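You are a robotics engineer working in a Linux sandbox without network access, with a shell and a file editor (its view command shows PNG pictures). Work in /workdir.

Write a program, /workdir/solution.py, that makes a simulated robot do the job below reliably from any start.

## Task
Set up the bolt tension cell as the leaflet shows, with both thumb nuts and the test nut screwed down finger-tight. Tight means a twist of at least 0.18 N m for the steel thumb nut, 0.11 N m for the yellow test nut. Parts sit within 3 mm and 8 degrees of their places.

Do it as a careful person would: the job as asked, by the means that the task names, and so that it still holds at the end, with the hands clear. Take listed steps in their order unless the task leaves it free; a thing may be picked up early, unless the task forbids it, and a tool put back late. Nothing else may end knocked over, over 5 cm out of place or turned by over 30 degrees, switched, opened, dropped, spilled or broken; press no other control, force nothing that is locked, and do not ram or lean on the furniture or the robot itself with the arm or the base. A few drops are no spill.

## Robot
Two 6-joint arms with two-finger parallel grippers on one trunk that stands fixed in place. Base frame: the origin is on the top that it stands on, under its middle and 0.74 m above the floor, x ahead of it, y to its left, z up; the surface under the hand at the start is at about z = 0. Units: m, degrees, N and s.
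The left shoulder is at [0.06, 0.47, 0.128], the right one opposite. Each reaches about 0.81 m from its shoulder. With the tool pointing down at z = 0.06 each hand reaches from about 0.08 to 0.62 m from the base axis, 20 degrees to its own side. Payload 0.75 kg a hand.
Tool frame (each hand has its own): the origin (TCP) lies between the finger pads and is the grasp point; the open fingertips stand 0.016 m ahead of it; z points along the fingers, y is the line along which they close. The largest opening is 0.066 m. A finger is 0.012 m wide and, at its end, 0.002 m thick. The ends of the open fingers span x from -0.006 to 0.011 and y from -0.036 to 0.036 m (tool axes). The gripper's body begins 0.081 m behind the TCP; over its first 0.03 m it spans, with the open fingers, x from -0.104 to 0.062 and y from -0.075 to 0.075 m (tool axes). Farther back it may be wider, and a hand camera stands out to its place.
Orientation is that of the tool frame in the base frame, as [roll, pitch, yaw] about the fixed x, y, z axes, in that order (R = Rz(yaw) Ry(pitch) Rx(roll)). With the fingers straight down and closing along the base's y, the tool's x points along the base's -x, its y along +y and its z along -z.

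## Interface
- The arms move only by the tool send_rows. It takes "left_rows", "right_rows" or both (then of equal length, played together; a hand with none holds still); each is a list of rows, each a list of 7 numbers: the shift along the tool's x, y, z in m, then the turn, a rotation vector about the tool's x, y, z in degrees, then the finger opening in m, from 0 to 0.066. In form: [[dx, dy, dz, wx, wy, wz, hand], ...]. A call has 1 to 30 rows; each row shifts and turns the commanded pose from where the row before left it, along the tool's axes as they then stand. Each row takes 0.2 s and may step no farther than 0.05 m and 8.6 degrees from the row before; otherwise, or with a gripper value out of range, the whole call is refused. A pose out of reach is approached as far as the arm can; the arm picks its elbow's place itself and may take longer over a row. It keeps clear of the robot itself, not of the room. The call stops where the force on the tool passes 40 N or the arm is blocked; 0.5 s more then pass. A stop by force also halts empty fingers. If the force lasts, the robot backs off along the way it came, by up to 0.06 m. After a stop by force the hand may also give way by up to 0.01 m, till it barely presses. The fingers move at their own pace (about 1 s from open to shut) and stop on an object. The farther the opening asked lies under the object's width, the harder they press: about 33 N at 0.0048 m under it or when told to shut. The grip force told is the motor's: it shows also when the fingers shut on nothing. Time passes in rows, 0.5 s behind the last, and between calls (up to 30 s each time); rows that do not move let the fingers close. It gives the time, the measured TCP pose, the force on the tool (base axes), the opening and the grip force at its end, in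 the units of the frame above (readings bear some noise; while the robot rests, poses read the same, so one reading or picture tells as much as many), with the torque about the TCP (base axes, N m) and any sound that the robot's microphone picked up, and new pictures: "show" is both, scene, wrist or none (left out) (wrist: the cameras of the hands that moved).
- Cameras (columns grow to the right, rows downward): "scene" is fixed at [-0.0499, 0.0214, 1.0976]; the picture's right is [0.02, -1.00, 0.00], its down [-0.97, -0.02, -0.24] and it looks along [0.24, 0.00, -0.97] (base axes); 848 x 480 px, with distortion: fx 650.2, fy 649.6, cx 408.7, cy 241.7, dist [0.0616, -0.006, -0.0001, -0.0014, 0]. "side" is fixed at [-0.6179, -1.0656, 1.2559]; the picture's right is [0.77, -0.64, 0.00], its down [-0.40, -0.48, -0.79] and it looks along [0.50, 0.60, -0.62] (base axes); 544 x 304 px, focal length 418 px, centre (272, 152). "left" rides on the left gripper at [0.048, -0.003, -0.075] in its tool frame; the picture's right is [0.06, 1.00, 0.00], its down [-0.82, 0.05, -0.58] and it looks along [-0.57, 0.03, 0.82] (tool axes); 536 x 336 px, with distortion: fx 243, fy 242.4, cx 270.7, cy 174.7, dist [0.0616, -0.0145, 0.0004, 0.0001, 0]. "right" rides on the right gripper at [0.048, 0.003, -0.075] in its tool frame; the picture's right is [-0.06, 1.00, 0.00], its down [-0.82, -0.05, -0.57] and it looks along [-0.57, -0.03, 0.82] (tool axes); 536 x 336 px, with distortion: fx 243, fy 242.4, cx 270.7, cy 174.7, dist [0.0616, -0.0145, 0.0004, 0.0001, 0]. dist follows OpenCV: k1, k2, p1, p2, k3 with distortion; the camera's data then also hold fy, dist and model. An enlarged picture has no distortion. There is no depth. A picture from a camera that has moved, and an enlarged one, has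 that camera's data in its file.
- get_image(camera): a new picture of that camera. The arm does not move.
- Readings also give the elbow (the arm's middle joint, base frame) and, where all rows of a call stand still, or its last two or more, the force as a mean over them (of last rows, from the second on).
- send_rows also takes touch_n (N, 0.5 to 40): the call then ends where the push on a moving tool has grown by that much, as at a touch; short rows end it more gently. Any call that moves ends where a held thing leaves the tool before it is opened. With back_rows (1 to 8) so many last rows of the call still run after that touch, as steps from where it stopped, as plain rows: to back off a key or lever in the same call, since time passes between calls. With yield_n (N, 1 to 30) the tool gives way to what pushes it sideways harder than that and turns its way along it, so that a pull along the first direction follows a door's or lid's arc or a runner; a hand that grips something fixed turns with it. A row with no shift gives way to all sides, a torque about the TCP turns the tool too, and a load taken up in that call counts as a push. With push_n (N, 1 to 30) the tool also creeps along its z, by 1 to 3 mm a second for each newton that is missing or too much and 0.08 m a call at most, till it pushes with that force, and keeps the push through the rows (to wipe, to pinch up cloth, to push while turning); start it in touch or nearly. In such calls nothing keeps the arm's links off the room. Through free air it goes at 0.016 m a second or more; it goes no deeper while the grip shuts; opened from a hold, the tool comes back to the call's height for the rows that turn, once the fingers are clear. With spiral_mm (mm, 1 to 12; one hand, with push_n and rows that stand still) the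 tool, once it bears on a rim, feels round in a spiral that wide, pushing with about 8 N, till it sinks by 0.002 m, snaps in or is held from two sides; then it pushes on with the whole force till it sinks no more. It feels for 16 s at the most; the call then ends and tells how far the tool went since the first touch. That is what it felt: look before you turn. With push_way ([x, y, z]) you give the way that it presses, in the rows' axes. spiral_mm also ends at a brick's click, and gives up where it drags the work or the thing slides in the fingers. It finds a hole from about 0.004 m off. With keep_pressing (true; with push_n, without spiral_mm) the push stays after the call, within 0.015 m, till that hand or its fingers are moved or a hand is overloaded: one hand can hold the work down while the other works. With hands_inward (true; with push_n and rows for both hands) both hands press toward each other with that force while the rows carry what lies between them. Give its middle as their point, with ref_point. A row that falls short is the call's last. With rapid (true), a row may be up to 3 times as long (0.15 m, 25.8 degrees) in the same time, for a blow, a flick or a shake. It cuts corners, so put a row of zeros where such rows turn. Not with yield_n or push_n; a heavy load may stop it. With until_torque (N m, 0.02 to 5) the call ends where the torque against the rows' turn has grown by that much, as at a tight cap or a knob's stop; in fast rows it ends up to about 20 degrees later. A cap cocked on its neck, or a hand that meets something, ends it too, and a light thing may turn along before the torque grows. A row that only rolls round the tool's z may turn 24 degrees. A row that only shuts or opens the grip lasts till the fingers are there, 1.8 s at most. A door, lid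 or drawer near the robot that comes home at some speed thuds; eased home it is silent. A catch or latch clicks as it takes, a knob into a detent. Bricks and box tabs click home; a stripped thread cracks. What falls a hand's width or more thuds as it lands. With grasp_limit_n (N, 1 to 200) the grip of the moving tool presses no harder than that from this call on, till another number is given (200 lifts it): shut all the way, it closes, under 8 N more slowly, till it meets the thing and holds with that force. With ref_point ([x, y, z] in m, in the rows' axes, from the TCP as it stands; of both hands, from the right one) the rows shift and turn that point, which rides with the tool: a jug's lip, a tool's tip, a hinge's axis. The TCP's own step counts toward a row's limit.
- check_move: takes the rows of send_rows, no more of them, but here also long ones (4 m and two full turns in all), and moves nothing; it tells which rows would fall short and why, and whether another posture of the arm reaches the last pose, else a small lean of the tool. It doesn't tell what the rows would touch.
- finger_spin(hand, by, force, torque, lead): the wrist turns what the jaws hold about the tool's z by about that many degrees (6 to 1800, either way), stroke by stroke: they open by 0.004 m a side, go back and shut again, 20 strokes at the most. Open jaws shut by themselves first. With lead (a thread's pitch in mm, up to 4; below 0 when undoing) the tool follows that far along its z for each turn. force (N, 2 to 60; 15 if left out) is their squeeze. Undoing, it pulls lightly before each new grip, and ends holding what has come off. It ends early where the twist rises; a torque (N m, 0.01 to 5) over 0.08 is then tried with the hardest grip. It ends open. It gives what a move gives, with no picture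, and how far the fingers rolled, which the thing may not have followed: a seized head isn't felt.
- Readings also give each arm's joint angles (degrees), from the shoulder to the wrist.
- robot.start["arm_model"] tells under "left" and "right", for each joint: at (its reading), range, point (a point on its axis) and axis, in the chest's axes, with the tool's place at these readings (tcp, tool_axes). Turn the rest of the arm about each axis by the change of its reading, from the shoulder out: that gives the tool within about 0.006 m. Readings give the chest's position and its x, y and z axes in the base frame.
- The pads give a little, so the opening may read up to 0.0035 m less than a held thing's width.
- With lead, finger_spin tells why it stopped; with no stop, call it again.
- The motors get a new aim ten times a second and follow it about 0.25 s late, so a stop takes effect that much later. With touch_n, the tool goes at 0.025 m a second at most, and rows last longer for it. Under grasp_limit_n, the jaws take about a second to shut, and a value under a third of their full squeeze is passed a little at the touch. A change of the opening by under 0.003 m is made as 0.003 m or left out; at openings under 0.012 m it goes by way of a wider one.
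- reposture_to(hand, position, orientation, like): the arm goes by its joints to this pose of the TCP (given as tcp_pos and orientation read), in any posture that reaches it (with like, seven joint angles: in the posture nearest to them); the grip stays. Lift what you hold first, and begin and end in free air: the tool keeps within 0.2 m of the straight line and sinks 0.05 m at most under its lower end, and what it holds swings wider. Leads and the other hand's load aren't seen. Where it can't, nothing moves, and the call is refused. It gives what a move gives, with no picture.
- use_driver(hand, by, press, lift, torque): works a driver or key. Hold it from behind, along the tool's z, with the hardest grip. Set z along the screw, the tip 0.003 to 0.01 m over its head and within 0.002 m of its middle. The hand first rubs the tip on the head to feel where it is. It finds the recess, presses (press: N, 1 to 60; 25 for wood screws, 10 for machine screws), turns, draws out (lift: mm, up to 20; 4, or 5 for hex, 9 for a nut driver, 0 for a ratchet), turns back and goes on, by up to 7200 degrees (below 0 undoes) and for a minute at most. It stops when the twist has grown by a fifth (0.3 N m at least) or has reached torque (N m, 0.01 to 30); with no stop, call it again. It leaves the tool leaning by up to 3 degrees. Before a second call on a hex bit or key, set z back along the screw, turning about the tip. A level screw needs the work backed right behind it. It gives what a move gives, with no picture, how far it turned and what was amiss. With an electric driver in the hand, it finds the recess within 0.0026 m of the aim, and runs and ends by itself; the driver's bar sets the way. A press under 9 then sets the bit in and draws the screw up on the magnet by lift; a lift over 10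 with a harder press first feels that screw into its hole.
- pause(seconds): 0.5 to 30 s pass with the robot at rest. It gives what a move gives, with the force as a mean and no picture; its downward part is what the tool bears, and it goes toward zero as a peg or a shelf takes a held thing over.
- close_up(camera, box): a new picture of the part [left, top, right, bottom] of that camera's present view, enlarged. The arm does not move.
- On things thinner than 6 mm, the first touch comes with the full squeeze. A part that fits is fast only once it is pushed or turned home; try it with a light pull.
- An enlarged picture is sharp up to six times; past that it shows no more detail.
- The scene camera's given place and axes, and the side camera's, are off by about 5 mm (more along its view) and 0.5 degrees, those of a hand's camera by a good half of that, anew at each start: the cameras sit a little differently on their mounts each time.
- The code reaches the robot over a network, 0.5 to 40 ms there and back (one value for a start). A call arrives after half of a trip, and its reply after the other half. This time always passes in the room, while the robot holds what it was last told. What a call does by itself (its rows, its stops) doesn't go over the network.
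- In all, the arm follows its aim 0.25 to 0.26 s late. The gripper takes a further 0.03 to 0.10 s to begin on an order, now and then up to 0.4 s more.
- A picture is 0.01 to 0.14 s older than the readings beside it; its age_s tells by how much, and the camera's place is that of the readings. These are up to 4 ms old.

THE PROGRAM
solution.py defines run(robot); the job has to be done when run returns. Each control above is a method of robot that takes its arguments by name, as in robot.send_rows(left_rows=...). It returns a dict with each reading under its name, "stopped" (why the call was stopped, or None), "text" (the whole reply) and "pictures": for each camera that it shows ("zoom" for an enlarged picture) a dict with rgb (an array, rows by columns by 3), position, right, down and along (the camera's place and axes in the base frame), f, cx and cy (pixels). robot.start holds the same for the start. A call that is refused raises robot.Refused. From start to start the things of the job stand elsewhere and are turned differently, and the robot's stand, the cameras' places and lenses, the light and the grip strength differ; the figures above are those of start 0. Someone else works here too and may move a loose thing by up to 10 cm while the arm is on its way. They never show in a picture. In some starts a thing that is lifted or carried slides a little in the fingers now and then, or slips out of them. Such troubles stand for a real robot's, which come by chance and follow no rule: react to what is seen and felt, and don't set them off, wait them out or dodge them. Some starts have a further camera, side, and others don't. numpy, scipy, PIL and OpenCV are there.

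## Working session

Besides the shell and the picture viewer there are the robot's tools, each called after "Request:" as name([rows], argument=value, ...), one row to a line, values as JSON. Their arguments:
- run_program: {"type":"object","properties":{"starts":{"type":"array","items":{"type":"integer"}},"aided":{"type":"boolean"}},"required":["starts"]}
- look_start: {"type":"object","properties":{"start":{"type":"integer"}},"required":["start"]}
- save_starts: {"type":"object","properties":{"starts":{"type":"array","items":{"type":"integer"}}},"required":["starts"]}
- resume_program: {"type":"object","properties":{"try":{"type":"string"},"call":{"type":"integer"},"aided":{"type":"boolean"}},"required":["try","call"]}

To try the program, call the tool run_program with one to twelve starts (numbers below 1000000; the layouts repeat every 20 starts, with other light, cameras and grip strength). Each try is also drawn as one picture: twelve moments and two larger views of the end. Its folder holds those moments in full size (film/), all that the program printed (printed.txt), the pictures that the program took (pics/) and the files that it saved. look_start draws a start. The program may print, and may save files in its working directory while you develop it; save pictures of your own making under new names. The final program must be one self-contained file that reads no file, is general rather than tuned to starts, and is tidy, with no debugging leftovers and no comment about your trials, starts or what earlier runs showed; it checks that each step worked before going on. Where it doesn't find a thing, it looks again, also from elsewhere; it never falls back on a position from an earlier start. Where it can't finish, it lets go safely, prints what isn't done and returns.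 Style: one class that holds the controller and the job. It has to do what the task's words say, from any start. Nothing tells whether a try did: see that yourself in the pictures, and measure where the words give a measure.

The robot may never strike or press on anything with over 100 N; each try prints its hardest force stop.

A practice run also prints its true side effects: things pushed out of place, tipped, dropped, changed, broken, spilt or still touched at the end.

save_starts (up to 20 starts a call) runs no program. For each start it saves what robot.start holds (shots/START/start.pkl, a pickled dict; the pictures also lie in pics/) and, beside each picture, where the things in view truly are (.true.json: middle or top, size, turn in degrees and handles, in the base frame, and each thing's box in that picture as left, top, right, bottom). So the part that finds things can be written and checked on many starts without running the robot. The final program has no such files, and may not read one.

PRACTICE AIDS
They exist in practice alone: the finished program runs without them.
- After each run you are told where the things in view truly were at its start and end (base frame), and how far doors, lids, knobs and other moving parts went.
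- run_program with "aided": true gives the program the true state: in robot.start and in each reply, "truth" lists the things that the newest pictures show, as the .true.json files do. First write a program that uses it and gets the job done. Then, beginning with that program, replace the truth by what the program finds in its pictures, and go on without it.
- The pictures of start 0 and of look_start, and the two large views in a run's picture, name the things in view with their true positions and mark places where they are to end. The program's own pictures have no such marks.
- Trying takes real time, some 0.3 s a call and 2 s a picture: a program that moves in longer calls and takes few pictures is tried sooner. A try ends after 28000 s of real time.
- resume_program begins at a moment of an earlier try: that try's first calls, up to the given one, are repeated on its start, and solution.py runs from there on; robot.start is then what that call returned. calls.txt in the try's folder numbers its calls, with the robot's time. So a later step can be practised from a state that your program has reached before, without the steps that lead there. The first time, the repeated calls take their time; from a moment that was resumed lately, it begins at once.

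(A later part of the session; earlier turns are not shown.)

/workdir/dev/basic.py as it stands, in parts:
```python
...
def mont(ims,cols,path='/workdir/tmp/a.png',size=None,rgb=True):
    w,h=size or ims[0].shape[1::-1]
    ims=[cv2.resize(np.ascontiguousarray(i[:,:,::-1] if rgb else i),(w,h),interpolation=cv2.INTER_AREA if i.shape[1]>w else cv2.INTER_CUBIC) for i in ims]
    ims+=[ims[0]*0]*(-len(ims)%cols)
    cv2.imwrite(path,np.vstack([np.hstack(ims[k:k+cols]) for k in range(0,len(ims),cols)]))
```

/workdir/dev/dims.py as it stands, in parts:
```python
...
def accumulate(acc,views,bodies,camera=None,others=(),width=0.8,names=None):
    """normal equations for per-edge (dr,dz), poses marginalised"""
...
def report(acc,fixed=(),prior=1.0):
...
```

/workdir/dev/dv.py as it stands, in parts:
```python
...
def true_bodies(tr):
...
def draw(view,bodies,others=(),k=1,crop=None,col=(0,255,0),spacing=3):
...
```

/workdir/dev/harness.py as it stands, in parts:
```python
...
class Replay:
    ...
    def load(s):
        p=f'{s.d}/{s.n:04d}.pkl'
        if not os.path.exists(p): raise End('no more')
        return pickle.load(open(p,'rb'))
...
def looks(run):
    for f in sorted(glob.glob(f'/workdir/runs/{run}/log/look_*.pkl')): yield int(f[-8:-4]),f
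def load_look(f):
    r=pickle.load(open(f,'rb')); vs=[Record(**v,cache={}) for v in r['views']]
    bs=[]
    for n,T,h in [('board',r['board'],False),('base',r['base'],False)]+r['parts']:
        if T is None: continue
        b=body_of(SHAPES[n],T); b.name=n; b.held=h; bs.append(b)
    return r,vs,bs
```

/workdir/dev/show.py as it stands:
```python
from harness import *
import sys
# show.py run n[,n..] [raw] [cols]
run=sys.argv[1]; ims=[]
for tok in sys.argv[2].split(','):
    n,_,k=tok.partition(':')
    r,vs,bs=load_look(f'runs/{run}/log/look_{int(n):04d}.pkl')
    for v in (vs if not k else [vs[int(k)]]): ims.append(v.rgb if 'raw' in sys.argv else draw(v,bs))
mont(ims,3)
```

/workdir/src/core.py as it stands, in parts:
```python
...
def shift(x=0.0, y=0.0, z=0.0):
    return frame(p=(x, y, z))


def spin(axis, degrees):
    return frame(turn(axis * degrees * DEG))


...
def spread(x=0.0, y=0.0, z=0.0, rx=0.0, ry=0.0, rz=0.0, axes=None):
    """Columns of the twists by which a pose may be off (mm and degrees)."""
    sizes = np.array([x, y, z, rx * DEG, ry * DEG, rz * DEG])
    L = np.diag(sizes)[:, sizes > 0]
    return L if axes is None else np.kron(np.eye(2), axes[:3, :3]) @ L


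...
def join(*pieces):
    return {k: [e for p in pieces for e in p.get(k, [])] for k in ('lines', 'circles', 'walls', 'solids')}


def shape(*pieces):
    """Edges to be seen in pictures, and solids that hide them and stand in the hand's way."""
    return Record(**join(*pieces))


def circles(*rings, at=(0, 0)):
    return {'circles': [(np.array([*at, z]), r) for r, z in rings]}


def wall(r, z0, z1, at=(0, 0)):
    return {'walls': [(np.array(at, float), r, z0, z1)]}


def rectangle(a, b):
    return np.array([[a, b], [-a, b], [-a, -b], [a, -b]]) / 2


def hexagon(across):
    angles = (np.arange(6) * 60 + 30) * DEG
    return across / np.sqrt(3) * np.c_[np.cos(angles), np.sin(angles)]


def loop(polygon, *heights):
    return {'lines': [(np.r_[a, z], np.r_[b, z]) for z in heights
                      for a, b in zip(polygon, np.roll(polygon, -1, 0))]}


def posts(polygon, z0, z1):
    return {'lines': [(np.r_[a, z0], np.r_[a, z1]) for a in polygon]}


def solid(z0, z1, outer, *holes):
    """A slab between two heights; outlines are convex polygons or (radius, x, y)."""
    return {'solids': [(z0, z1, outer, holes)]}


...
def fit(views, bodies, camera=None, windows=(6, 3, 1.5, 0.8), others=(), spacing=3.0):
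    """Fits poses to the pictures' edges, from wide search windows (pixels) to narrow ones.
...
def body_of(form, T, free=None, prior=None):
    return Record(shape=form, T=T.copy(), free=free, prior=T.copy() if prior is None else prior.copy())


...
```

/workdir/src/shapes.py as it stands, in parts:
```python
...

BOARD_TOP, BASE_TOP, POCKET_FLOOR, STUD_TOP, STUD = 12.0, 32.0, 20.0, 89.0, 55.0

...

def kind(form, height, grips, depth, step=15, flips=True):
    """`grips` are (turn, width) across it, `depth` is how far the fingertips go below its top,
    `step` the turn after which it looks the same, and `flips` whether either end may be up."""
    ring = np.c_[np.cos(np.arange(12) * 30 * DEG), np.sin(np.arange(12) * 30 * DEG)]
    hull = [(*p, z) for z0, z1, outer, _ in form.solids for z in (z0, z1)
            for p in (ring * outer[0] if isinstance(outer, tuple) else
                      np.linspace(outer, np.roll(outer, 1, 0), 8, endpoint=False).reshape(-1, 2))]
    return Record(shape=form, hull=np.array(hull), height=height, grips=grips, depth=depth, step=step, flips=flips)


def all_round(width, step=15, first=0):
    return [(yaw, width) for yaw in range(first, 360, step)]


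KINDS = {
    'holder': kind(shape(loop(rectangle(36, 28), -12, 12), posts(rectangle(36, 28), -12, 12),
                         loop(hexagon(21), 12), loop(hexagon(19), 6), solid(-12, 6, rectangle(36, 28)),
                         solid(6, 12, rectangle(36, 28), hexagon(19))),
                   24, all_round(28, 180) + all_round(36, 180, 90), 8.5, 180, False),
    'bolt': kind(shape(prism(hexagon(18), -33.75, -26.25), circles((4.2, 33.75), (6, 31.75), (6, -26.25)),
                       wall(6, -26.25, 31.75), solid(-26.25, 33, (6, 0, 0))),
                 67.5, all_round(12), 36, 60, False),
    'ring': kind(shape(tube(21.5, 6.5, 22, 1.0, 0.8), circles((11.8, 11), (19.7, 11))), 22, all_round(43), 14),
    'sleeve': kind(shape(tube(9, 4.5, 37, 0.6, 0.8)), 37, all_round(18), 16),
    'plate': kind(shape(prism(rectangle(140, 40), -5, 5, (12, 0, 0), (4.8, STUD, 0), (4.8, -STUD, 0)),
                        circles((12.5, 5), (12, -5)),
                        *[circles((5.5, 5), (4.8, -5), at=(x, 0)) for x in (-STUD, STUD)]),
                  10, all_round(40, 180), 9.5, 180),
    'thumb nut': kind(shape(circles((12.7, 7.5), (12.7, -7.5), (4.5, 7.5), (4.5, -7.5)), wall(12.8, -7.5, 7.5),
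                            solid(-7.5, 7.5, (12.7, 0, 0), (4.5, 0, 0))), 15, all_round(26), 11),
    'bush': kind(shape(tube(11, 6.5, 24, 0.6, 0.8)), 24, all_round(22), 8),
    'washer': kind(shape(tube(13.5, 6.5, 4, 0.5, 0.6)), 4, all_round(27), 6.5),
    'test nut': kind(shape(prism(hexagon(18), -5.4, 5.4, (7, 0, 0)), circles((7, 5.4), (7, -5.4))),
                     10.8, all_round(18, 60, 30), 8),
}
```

View /workdir/tmp/a.png

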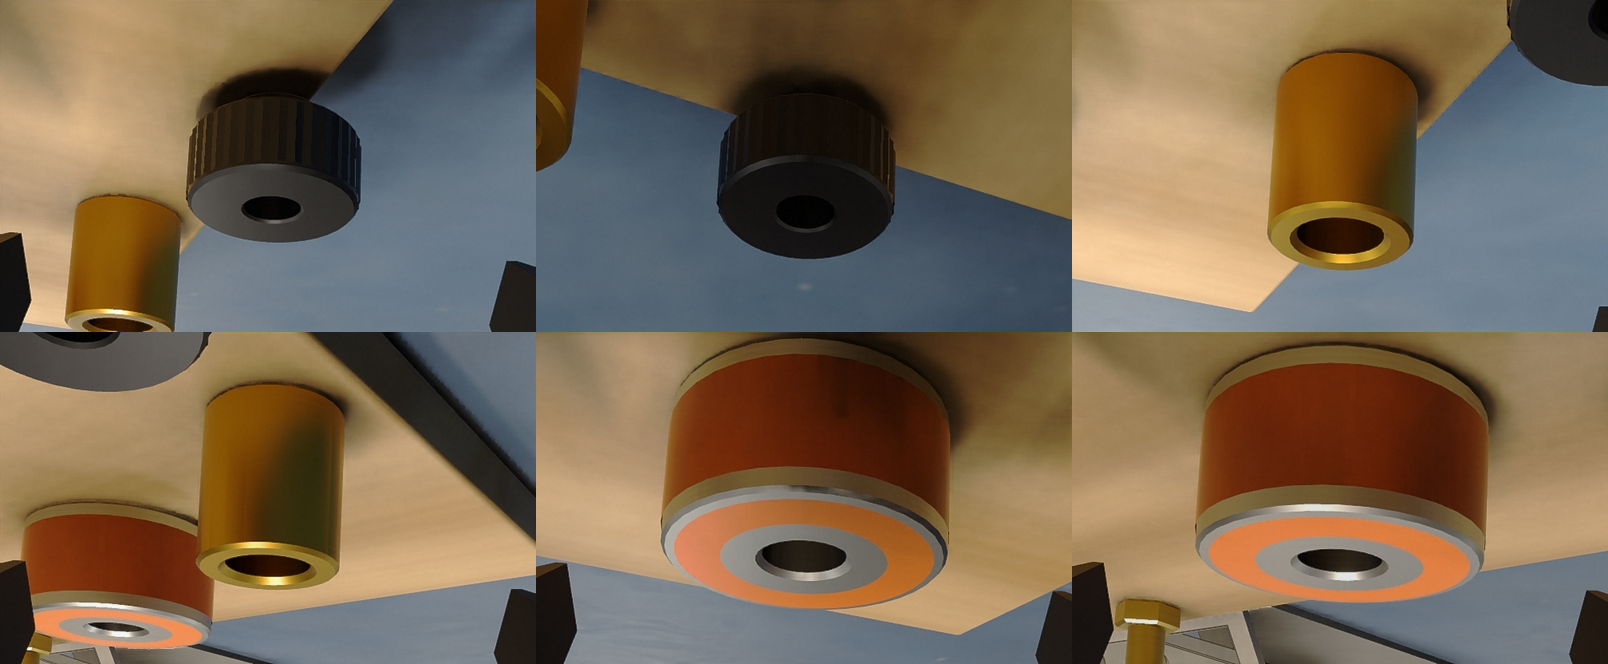

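```bash
cd /workdir && ./py dev/show.py 011_start3 193:1,271:1,330:1,338:1,299:1,305:1,444:1,474:1,510:1,241:1,162:1,533:1 raw 2>&1 | tail -1; ls runs/011_start3/log | grep look | tr '\n' ' ' | sed 's/look_0//g; s/.pkl//g'
```

```text
012 014 016 018 020 022 034 036 038 040 042 044 048 052 056 059 063 067 070 083 087 090 094 098 102 106 119 123 126 130 134 138 142 155 159 162 166 170 173 186 190 193 197 200 207 211 214 218 221 234 238 241 245 249 252 265 268 271 274 277 280 293 296 299 302 305 311 324 327 330 334 338 341 346 350 353 356 360 363 376 379 382 385 389 393 396 409 413 417 421 424 437 441 444 448 452 456 459 466 470 474 477 481 485 488 494 498 502 506 510 513 517 521 525 529 533 536 549 553 557 561 565 
```

```bash
cd /workdir && ./py dev/show.py 011_start3 193:1,271:1,330:1,338:1,299:1,305:1,444:1,474:1,510:1,241:1,162:1,533:1 raw; ls -la tmp/a.png
```

```text
-rw-r--r-- 1 agent agent 2398397 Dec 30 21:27 tmp/a.png
```

View /workdir/tmp/a.png

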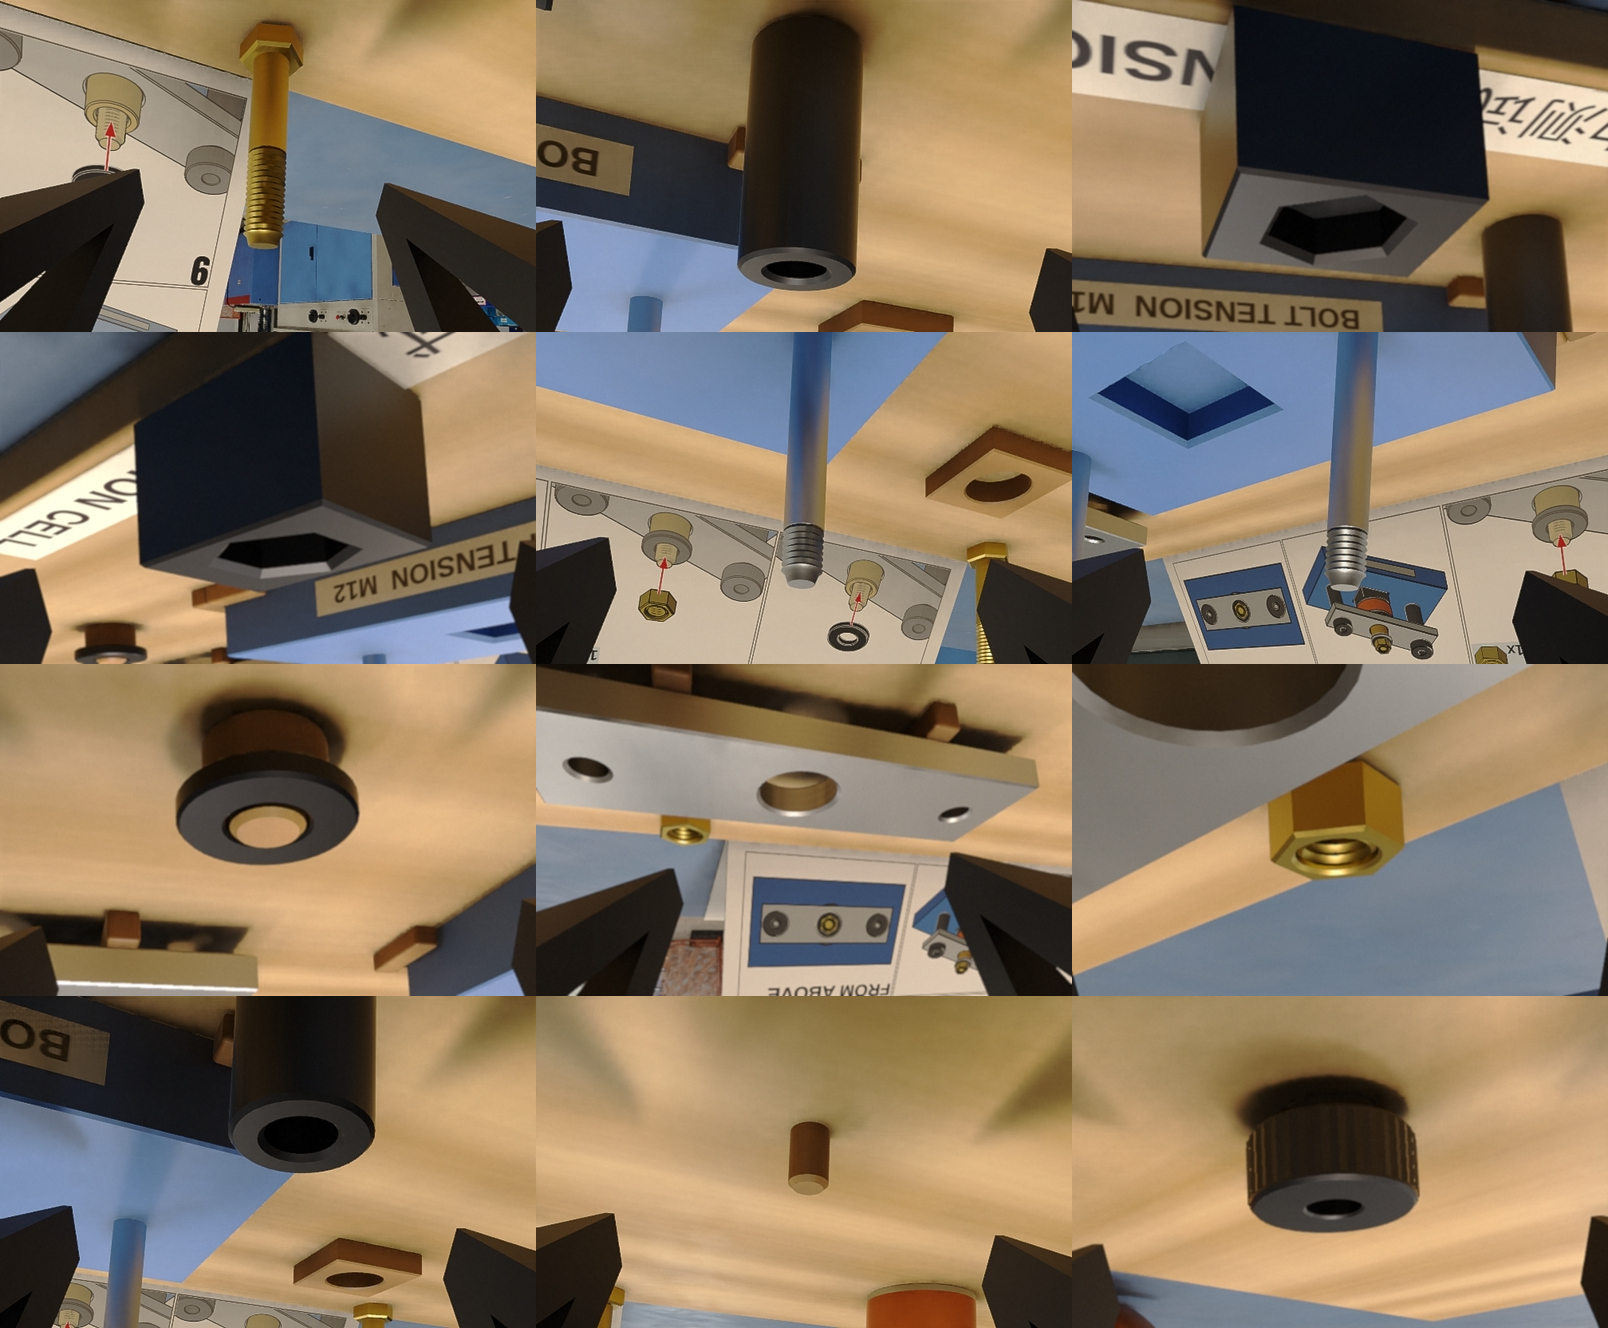

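```bash
cd /workdir && python3 - <<'EOF'
import re
s=open('src/shapes.py').read()
a=s.index('BOARD_TOP, BASE_TOP'); b=s.index('def kind(')
s=s[:a]+'''BOARD_TOP, BASE_TOP, POCKET_FLOOR, STUD_TOP, STUD = 12.0, 34.0, 24.0, 89.0, 55.0


def tube(outer, bore, z0, z1, bevel, bore_bevel):
    rims = ((outer - bevel, 0), (outer, bevel), (bore + bore_bevel, 0), (bore, bore_bevel))
    waist = max(bevel, bore_bevel)
    return join(circles(*[rim for r, down in rims for rim in ((r, z0 + down), (r, z1 - down))]),
                wall(outer, z0 + bevel, z1 - bevel), solid(z0, z1, (outer - bevel, 0, 0), (bore + bore_bevel, 0, 0)),
                solid(z0 + waist, z1 - waist, (outer, 0, 0), (bore, 0, 0)))


def prism(outline, z0, z1, bevel, *holes):
    """A bevelled slab; `outline(inset)` gives its polygon."""
    return join(loop(outline(bevel), z0, z1), loop(outline(0), z0 + bevel, z1 - bevel),
                posts(outline(0), z0 + bevel, z1 - bevel), solid(z0, z1, outline(bevel), *holes),
                solid(z0 + bevel, z1 - bevel, outline(0), *holes))


def box(a, b):
    return lambda inset: rectangle(a - 2 * inset, b - 2 * inset)


def nut(across):
    return lambda inset: hexagon(across - 2 * inset)


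def pin(r, z0, z1, tip_r, tip_length, at=(0, 0)):
    return join(circles((tip_r, z1), (r, z1 - tip_length), at=at), wall(r, z0, z1 - tip_length, at),
                solid(z0, z1 - tip_length, (r, *at)), solid(z0, z1, (tip_r, *at)))


def block(a, b, x, y, top):
    return solid(BOARD_TOP, top, rectangle(a, b) + (x, y))


BOARD = shape(loop(rectangle(800, 260), BOARD_TOP), solid(0, BOARD_TOP, rectangle(800, 260)),
              loop(rectangle(170, 20) + (0, -117), BOARD_TOP),
              loop(rectangle(36, 36) + (-150, 50), 20), block(36, 36, -150, 50, 20),
              block(8, 50, 165, 55, 20), block(8, 50, 235, 55, 20),
              *[block(27, 27, x, y, 20) for x in (-74.5, 74.5) for y in (-39.5, 39.5)],
              *[pin(4, BOARD_TOP, 26, 3.2, 0.8, (x, -40)) for x in (-230, 230)],
              solid(BOARD_TOP, 21, (9, 150, -40)), solid(BOARD_TOP, 27, (5.5, 150, -40)))
BASE = shape(loop(rectangle(158, 88), BASE_TOP), loop(rectangle(160, 90), BASE_TOP - 1),
             loop(rectangle(39, 31), BASE_TOP), loop(rectangle(37, 29), BASE_TOP - 1, POCKET_FLOOR),
             solid(BOARD_TOP, BASE_TOP - 1, rectangle(160, 90), rectangle(37, 29)),
             solid(BOARD_TOP, BASE_TOP, rectangle(158, 88), rectangle(39, 31)),
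             *[pin(4, BASE_TOP, STUD_TOP, 2.7, 2, (x, 0)) for x in (-STUD, STUD)])
TABLE = shape(solid(-30, 0, rectangle(3000, 3000)))
LEAFLET = shape(solid(-30, 4, rectangle(430, 340) + (0, 165)))
LEAFLET_ON_BOARD = shift(y=139) @ spin(X, 54)


'''+s[b:]
a=s.index('KINDS = {')
s=s[:a]+'''KINDS = {
    'holder': kind(shape(prism(box(36, 28), -12, 12, 0.6, hexagon(21)), loop(hexagon(21), 12), loop(hexagon(19), 11)),
                   24, all_round(28, 180) + all_round(36, 180, 90), 8.5, 180, False),
    'bolt': kind(shape(prism(nut(18), -33.75, -26.25, 0.7), pin(6, -26.25, 33.75, 4.2, 2), circles((6, -26.25))),
                 67.5, all_round(12), 36, 60, False),
    'ring': kind(shape(tube(21.5, 6.5, -11, 11, 1.0, 1.0), circles((11.8, 11), (19.7, 11), (21.5, 7.5), (21.5, -7.5))),
                 22, all_round(43), 14),
    'sleeve': kind(shape(tube(9, 4.5, -18.5, 18.5, 0.8, 1.0)), 37, all_round(18), 16),
    'plate': kind(shape(prism(box(140, 40), -5, 5, 0.6, (12.5, 0, 0), (5.5, STUD, 0), (5.5, -STUD, 0)),
                        circles((12.5, 5), (11.5, 4)),
                        *[circles((5.5, 5), (4.5, 4), at=(x, 0)) for x in (-STUD, STUD)]),
                  10, all_round(40, 180), 9.5, 180),
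    'thumb nut': kind(shape(tube(12.9, 4.0, -3.5, 7.5, 0.6, 0.5), circles((9, -7.5)), wall(9, -7.5, -3.5),
                            solid(-7.5, -3.5, (9, 0, 0), (4, 0, 0))), 15, all_round(26), 11),
    'bush': kind(shape(tube(11, 6.5, -12, 12, 0.8, 1.0)), 24, all_round(22), 8),
    'washer': kind(shape(tube(13.5, 6.5, -2, 2, 0.5, 0.6)), 4, all_round(27), 6.5),
    'test nut': kind(shape(prism(nut(18), -5.4, 5.4, 0.7, (7, 0, 0)), circles((7, 5.4), (7, -5.4))),
                     10.8, all_round(18, 60, 30), 8),
}
'''
open('src/shapes.py','w').write(s)
EOF
cat > tmp/dimfit.py <<'EOF'
from harness import *
import dims,sys,re
names=sys.argv[1].split(',') if len(sys.argv)>1 else None
acc={}
t0=time.time()
for run in('011_start3','011_start17'):
    truth=true_bodies(pickle.load(open(f'runs/{run}/log/0000.pkl','rb'))[2]['truth'])
    for n,f in looks(run):
        if n<46: continue
        r,vs,bs=load_look(f)
        if names and (r['subject'] or 'base') not in names: continue
        for b in bs:
            if b.name not in('board','base'):
                tb=min([t for t in truth if t.name==b.name],key=lambda t:np.linalg.norm(t.T[:3,3]-b.T[:3,3]))
                b.T[2,3]=tb.T[2,3]; b.prior=tb.T.copy(); b.free=spread(.5,.5,.02,.05,.05,.6)
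            else: b.free=spread(.3,.3,0,0,0,.2) if b.name=='base' else None
        hand=body_of(None,r['tool'],spread(1,1,1,.4,.4,.4))
        fit(vs,bs,hand,(3,2,1.2,.8))
        dims.accumulate(acc,vs,bs,hand,width=float(os.environ.get('W',1.2)),names=names)
print(time.time()-t0)
dims.report(acc)
EOF
./py tmp/dimfit.py base > tmp/d1.txt 2>&1 & ./py tmp/dimfit.py "holder,bolt,ring,sleeve,plate,thumb nut,bush,washer,test nut" > tmp/d2.txt 2>&1; wait; cat tmp/d1.txt tmp/d2.txt
```

```text
33.146241664886475
('base', 'circ', 2.7, 89.0)        r    2.63 (0.01)  z   88.72 (0.03)  seen 0.65 n 1805
('base', 'circ', 4.0, 87.0)        r    3.95 (0.01)  z   86.59 (0.03)  seen 0.39 n 2190
('base', 'line', 14.5, 24.0)       r   14.45 (0.02)  z   23.96 (0.04)  seen 0.81 n 1652
('base', 'line', 14.5, 33.0)       r   14.36 (0.01)  z   32.38 (0.04)  seen 0.70 n 3171
('base', 'line', 15.5, 34.0)       r   15.79 (0.01)  z   33.95 (0.03)  seen 0.75 n 3678
('base', 'line', 18.5, 24.0)       r   18.42 (0.02)  z   23.98 (0.04)  seen 0.83 n 1295
('base', 'line', 18.5, 33.0)       r   18.35 (0.01)  z   32.40 (0.03)  seen 0.73 n 2733
('base', 'line', 19.5, 34.0)       r   19.75 (0.01)  z   33.93 (0.03)  seen 0.74 n 3150
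('base', 'line', 44.0, 34.0)       r   44.59 (0.01)  z   33.87 (0.03)  seen 0.68 n 13369
('base', 'line', 45.0, 33.0)       r   45.04 (0.01)  z   33.19 (0.03)  seen 0.86 n 10625
('base', 'line', 79.0, 34.0)       r   79.51 (0.02)  z   33.76 (0.03)  seen 0.72 n 7196
('base', 'line', 80.0, 33.0)       r   80.04 (0.01)  z   33.14 (0.03)  seen 0.85 n 6008
('base', 'wall', 4, 0)             r    3.96 (0.00)  z   -0.00 (1.00)  seen 0.82 n 9747
55.81788945198059
('bolt', 'circ', 4.2, 33.75)       r    4.34 (0.02)  z   33.93 (0.05)  seen 0.72 n 904
('bolt', 'circ', 6.0, -26.25)      r    5.77 (0.04)  z  -26.44 (0.08)  seen 0.69 n 538
('bolt', 'circ', 6.0, 31.75)       r    5.90 (0.02)  z   31.47 (0.06)  seen 0.43 n 990
('bolt', 'line', 8.3, -33.75)      r    8.53 (0.14)  z  -33.42 (0.11)  seen 0.85 n 226
('bolt', 'line', 8.3, -26.25)      r    8.32 (0.02)  z  -26.01 (0.06)  seen 0.78 n 877
('bolt', 'line', 9.0, -33.05)      r    8.87 (0.04)  z  -33.14 (0.07)  seen 0.84 n 585
('bolt', 'line', 9.0, -26.95)      r    8.95 (0.02)  z  -27.06 (0.06)  seen 0.79 n 932
('bolt', 'post', 10.39, 0)         r   10.38 (0.03)  z    0.00 (1.00)  seen 0.63 n 388
('bolt', 'wall', 6, 0)             r    5.79 (0.01)  z    0.00 (1.00)  seen 0.83 n 2854
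('bush', 'circ', 6.5, -11.0)       r    6.54 (0.03)  z  -10.54 (0.20)  seen 0.86 n 273
('bush', 'circ', 6.5, 11.0)        r    6.54 (0.01)  z   11.31 (0.05)  seen 0.86 n 1710
('bush', 'circ', 7.5, 12.0)        r    7.52 (0.01)  z   12.43 (0.05)  seen 0.82 n 2469
('bush', 'circ', 10.2, -12.0)      r   10.70 (0.05)  z  -11.30 (0.08)  seen 0.79 n 788
('bush', 'circ', 10.2, 12.0)       r   10.37 (0.01)  z   12.35 (0.05)  seen 0.79 n 3331
('bush', 'circ', 11.0, -11.2)      r   10.89 (0.02)  z  -11.10 (0.06)  seen 0.79 n 1591
('bush', 'circ', 11.0, 11.2)       r   10.93 (0.01)  z   11.72 (0.05)  seen 0.80 n 3036
('bush', 'wall', 11, 0)            r   10.87 (0.01)  z   -0.00 (1.00)  seen 0.83 n 1708
('holder', 'line', 9.5, 11.0)      r    9.36 (0.01)  z   10.78 (0.05)  seen 0.71 n 1816
('holder', 'line', 10.5, 12.0)     r   10.51 (0.01)  z   12.13 (0.05)  seen 0.78 n 2333
('holder', 'line', 13.4, -12.0)    r   13.94 (0.30)  z  -11.45 (0.26)  seen 0.70 n 296
('holder', 'line', 13.4, 12.0)     r   13.47 (0.01)  z   12.06 (0.05)  seen 0.83 n 2405
('holder', 'line', 14.0, -11.4)    r   13.96 (0.02)  z  -11.43 (0.07)  seen 0.76 n 895
('holder', 'line', 14.0, 11.4)     r   13.96 (0.01)  z   11.44 (0.05)  seen 0.84 n 2180
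('holder', 'line', 17.4, -12.0)    r   18.03 (0.12)  z  -11.31 (0.14)  seen 0.86 n 392
('holder', 'line', 17.4, 12.0)     r   17.42 (0.02)  z   12.03 (0.05)  seen 0.82 n 1920
('holder', 'line', 18.0, -11.4)    r   17.91 (0.04)  z  -11.45 (0.08)  seen 0.85 n 757
('holder', 'line', 18.0, 11.4)     r   17.96 (0.02)  z   11.45 (0.05)  seen 0.81 n 1734
('holder', 'post', 22.8, 0)        r   22.71 (0.02)  z    0.00 (1.00)  seen 0.86 n 1687
('plate', 'circ', 4.5, 4.0)        r    4.44 (0.02)  z    4.04 (0.04)  seen 0.84 n 1156
('plate', 'circ', 5.5, 5.0)        r    5.32 (0.02)  z    5.21 (0.04)  seen 0.73 n 1939
('plate', 'circ', 11.5, 4.0)       r   11.48 (0.02)  z    3.98 (0.04)  seen 0.85 n 2303
('plate', 'circ', 12.5, 5.0)       r   12.26 (0.01)  z    5.17 (0.03)  seen 0.77 n 2941
('plate', 'line', 19.4, -5.0)      r   19.86 (0.06)  z   -4.71 (0.05)  seen 0.85 n 2622
('plate', 'line', 19.4, 5.0)       r   19.60 (0.01)  z    5.04 (0.03)  seen 0.80 n 11064
('plate', 'line', 20.0, -4.4)      r   19.98 (0.02)  z   -4.59 (0.04)  seen 0.78 n 5286
('plate', 'line', 20.0, 4.4)       r   19.99 (0.01)  z    4.53 (0.03)  seen 0.83 n 9533
('plate', 'line', 69.4, -5.0)      r   69.89 (0.19)  z   -4.69 (0.16)  seen 0.83 n 263
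('plate', 'line', 69.4, 5.0)       r   69.56 (0.03)  z    5.03 (0.04)  seen 0.84 n 1673
('plate', 'line', 70.0, -4.4)      r   70.02 (0.07)  z   -4.58 (0.10)  seen 0.80 n 472
('plate', 'line', 70.0, 4.4)       r   69.86 (0.03)  z    4.62 (0.05)  seen 0.82 n 992
('plate', 'post', 72.8, 0)         r   72.79 (0.04)  z   -0.00 (1.00)  seen 0.72 n 419
('ring', 'circ', 6.5, -10.0)       r    6.59 (0.03)  z   -9.75 (0.20)  seen 0.75 n 273
('ring', 'circ', 6.5, 10.0)        r    6.54 (0.01)  z   10.24 (0.04)  seen 0.88 n 1456
('ring', 'circ', 7.5, 11.0)        r    7.52 (0.01)  z   11.34 (0.04)  seen 0.82 n 2046
('ring', 'circ', 11.8, 11.0)       r   12.64 (0.03)  z   11.39 (0.04)  seen 0.30 n 3192
('ring', 'circ', 19.7, 11.0)       r   19.85 (0.02)  z   11.49 (0.04)  seen 0.82 n 4219
('ring', 'circ', 20.5, -11.0)      r   21.12 (0.09)  z  -10.53 (0.08)  seen 0.78 n 797
('ring', 'circ', 20.5, 11.0)       r   20.69 (0.02)  z   11.30 (0.04)  seen 0.58 n 4308
('ring', 'circ', 21.5, -10.0)      r   21.67 (0.02)  z  -10.01 (0.05)  seen 0.72 n 1825
('ring', 'circ', 21.5, -7.5)       r   21.79 (0.02)  z   -7.69 (0.05)  seen 0.67 n 1864
('ring', 'circ', 21.5, 7.5)        r   21.75 (0.02)  z    7.93 (0.04)  seen 0.78 n 1868
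('ring', 'circ', 21.5, 10.0)       r   21.65 (0.02)  z   10.40 (0.04)  seen 0.81 n 3636
('ring', 'wall', 21.5, 0)          r   21.75 (0.02)  z   -0.00 (1.00)  seen 0.78 n 1197
('sleeve', 'circ', 4.5, -17.5)     r    4.55 (0.05)  z  -18.13 (0.76)  seen 0.79 n 171
('sleeve', 'circ', 4.5, 17.5)      r    4.54 (0.01)  z   17.92 (0.04)  seen 0.84 n 1878
('sleeve', 'circ', 5.5, 18.5)      r    5.32 (0.01)  z   18.84 (0.04)  seen 0.77 n 2872
('sleeve', 'circ', 8.2, -18.5)     r    8.56 (0.07)  z  -18.10 (0.08)  seen 0.56 n 872
('sleeve', 'circ', 8.2, 18.5)      r    8.42 (0.01)  z   18.75 (0.03)  seen 0.70 n 4203
('sleeve', 'circ', 9.0, -17.7)     r    8.91 (0.02)  z  -17.82 (0.06)  seen 0.66 n 1864
('sleeve', 'circ', 9.0, 17.7)      r    8.96 (0.01)  z   18.13 (0.04)  seen 0.83 n 3970
('sleeve', 'wall', 9, 0)           r    8.89 (0.01)  z   -0.00 (1.00)  seen 0.89 n 4096
('test nut', 'circ', 7.0, -5.4)    r    7.12 (0.02)  z   -5.56 (0.10)  seen 0.58 n 507
('test nut', 'circ', 7.0, 5.4)     r    6.93 (0.01)  z    5.39 (0.05)  seen 0.80 n 2091
('test nut', 'line', 8.3, -5.4)    r    8.80 (0.07)  z   -5.00 (0.09)  seen 0.85 n 376
('test nut', 'line', 8.3, 5.4)     r    8.50 (0.01)  z    5.32 (0.05)  seen 0.80 n 2336
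('test nut', 'line', 9.0, -4.7)    r    8.97 (0.02)  z   -4.80 (0.06)  seen 0.82 n 931
('test nut', 'line', 9.0, 4.7)     r    9.01 (0.01)  z    4.72 (0.05)  seen 0.81 n 2219
('test nut', 'post', 10.39, 0)     r   10.38 (0.01)  z   -0.00 (1.00)  seen 0.73 n 1051
('thumb nut', 'circ', 4.0, -3.0)   r    4.23 (0.02)  z   -3.73 (0.14)  seen 0.75 n 329
('thumb nut', 'circ', 4.0, 7.0)    r    4.24 (0.01)  z    7.26 (0.04)  seen 0.74 n 1982
('thumb nut', 'circ', 4.5, 7.5)    r    4.58 (0.01)  z    7.65 (0.04)  seen 0.84 n 2527
('thumb nut', 'circ', 9.0, -7.5)   r    9.33 (0.09)  z   -7.15 (0.09)  seen 0.35 n 917
('thumb nut', 'circ', 12.3, -3.5)  r   12.65 (0.04)  z   -3.21 (0.06)  seen 0.69 n 1307
('thumb nut', 'circ', 12.3, 7.5)   r   12.43 (0.01)  z    7.64 (0.04)  seen 0.83 n 6604
('thumb nut', 'circ', 12.9, -2.9)  r   13.05 (0.01)  z   -2.81 (0.05)  seen 0.72 n 2898
('thumb nut', 'circ', 12.9, 6.9)   r   13.01 (0.01)  z    7.04 (0.04)  seen 0.85 n 6016
('thumb nut', 'wall', 9, 0)        r   10.21 (0.67)  z   -0.00 (1.00)  seen 0.07 n 43
('thumb nut', 'wall', 12.9, 0)     r   13.15 (0.01)  z    0.00 (1.00)  seen 0.84 n 1047
('washer', 'circ', 6.5, -1.4)      r    6.58 (0.03)  z   -0.95 (0.17)  seen 0.62 n 339
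('washer', 'circ', 6.5, 1.4)       r    6.51 (0.01)  z    1.75 (0.05)  seen 0.81 n 1083
('washer', 'circ', 7.1, -2.0)      r    7.32 (0.69)  z   -1.95 (0.67)  seen 0.03 n 48
('washer', 'circ', 7.1, 2.0)       r    6.94 (0.01)  z    2.27 (0.05)  seen 0.73 n 1608
('washer', 'circ', 13.0, -2.0)     r   13.56 (0.04)  z   -1.41 (0.06)  seen 0.79 n 892
('washer', 'circ', 13.0, 2.0)      r   13.24 (0.01)  z    2.17 (0.05)  seen 0.81 n 3540
('washer', 'circ', 13.5, -1.5)     r   13.64 (0.02)  z   -1.32 (0.06)  seen 0.82 n 1548
('washer', 'circ', 13.5, 1.5)      r   13.71 (0.01)  z    1.63 (0.05)  seen 0.81 n 3218
('washer', 'wall', 13.5, 0)        r   13.68 (0.02)  z   -0.00 (1.00)  seen 0.92 n 170
```

```bash
cd /workdir && python3 - <<'EOF'
s=open('src/shapes.py').read()
s=s.replace("12.0, 34.0, 24.0, 89.0, 55.0","12.0, 34.0, 24.0, 88.8, 55.0")
a=s.index('BASE = shape('); b=s.index('TABLE =')
s=s[:a]+'''BASE = shape(loop(rectangle(159.1, 89.1), BASE_TOP), loop(rectangle(160, 90), BASE_TOP - 0.7),
             loop(rectangle(39.6, 31.6), BASE_TOP), loop(rectangle(36.8, 28.8), BASE_TOP - 1.5, POCKET_FLOOR),
             solid(BOARD_TOP, BASE_TOP - 1.5, rectangle(160, 90), rectangle(36.8, 28.8)),
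             solid(BOARD_TOP, BASE_TOP - 0.7, rectangle(160, 90), rectangle(38.4, 30.4)),
             solid(BOARD_TOP, BASE_TOP, rectangle(159.1, 89.1), rectangle(39.6, 31.6)),
             *[pin(3.97, BASE_TOP, STUD_TOP, 2.63, 2.2, (x, 0)) for x in (-STUD, STUD)])
'''+s[b:]
a=s.index('KINDS = {')
s=s[:a]+'''KINDS = {
    'holder': kind(shape(prism(box(36, 28), -12, 12, 0.55, hexagon(21)), loop(hexagon(21), 12), loop(hexagon(18.8), 10.7)),
                   24, all_round(28, 180) + all_round(36, 180, 90), 8.5, 180, False),
    'bolt': kind(shape(prism(nut(18), -33.8, -26.2, 0.7), pin(5.85, -26.2, 33.8, 4.3, 2.4), circles((5.85, -26.2))),
                 67.6, all_round(12), 36, 60, False),
    'ring': kind(shape(tube(21.7, 6.55, -11.1, 11.1, 0.9, 1.0),
                       circles((12.8, 11.2), (19.85, 11.2), (21.75, 7.8), (21.75, -7.8))), 22.2, all_round(43.4), 14),
    'sleeve': kind(shape(tube(8.95, 4.55, -18.6, 18.6, 0.6, 0.85)), 37.2, all_round(18), 16),
    'plate': kind(shape(prism(box(140, 40), -5, 5, 0.45, (12.3, 0, 0), (5.3, STUD, 0), (5.3, -STUD, 0)),
                        circles((12.3, 5), (11.5, 4)),
                        *[circles((5.3, 5), (4.45, 4), at=(x, 0)) for x in (-STUD, STUD)]),
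                  10, all_round(40, 180), 8, 180),
    'thumb nut': kind(shape(tube(13.05, 4.22, -3.5, 7.55, 0.6, 0.38), circles((10, -7.1)), wall(10, -7.1, -3.5),
                            solid(-7.55, -3.5, (10, 0, 0), (4.22, 0, 0))), 15.1, all_round(26), 10, flips=False),
    'bush': kind(shape(tube(10.95, 6.55, -12.1, 12.1, 0.6, 1.0)), 24.2, all_round(22), 8),
    'washer': kind(shape(tube(13.68, 6.52, -2.05, 2.05, 0.48, 0.45)), 4.1, all_round(27.4), 6.5),
    'test nut': kind(shape(prism(nut(18), -5.4, 5.4, 0.55, (6.95, 0, 0)), circles((6.95, 5.4), (6.95, -5.4))),
                     10.8, all_round(18, 60, 30), 8),
}
'''
open('src/shapes.py','w').write(s)
EOF
cat > tmp/t1.py <<'EOF'
from harness import *
ims=[]
for run,n in(('011_start3',59),('011_start3',533),('011_start3',330),('011_start3',305),('011_start3',474),('011_start3',193)):
    r,vs,bs=load_look(f'runs/{run}/log/look_{n:04d}.pkl')
    for b in bs:
        if b.name not in('board','base'): b.free=spread(.5,.5,.2,.05,.05,.6)
    hand=body_of(None,r['tool'],spread(1,1,1,.4,.4,.4))
    fit(vs,bs,hand,(3,2,1.2,.8))
    v=vs[1]; 
    if n in(59,533): v.rgb=np.clip((v.rgb/255.)**0.5*255,0,255).astype(np.uint8)
    ims.append(draw(v,bs))
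mont(ims,3)
EOF
./py tmp/t1.py
```

```text
(no output)
```

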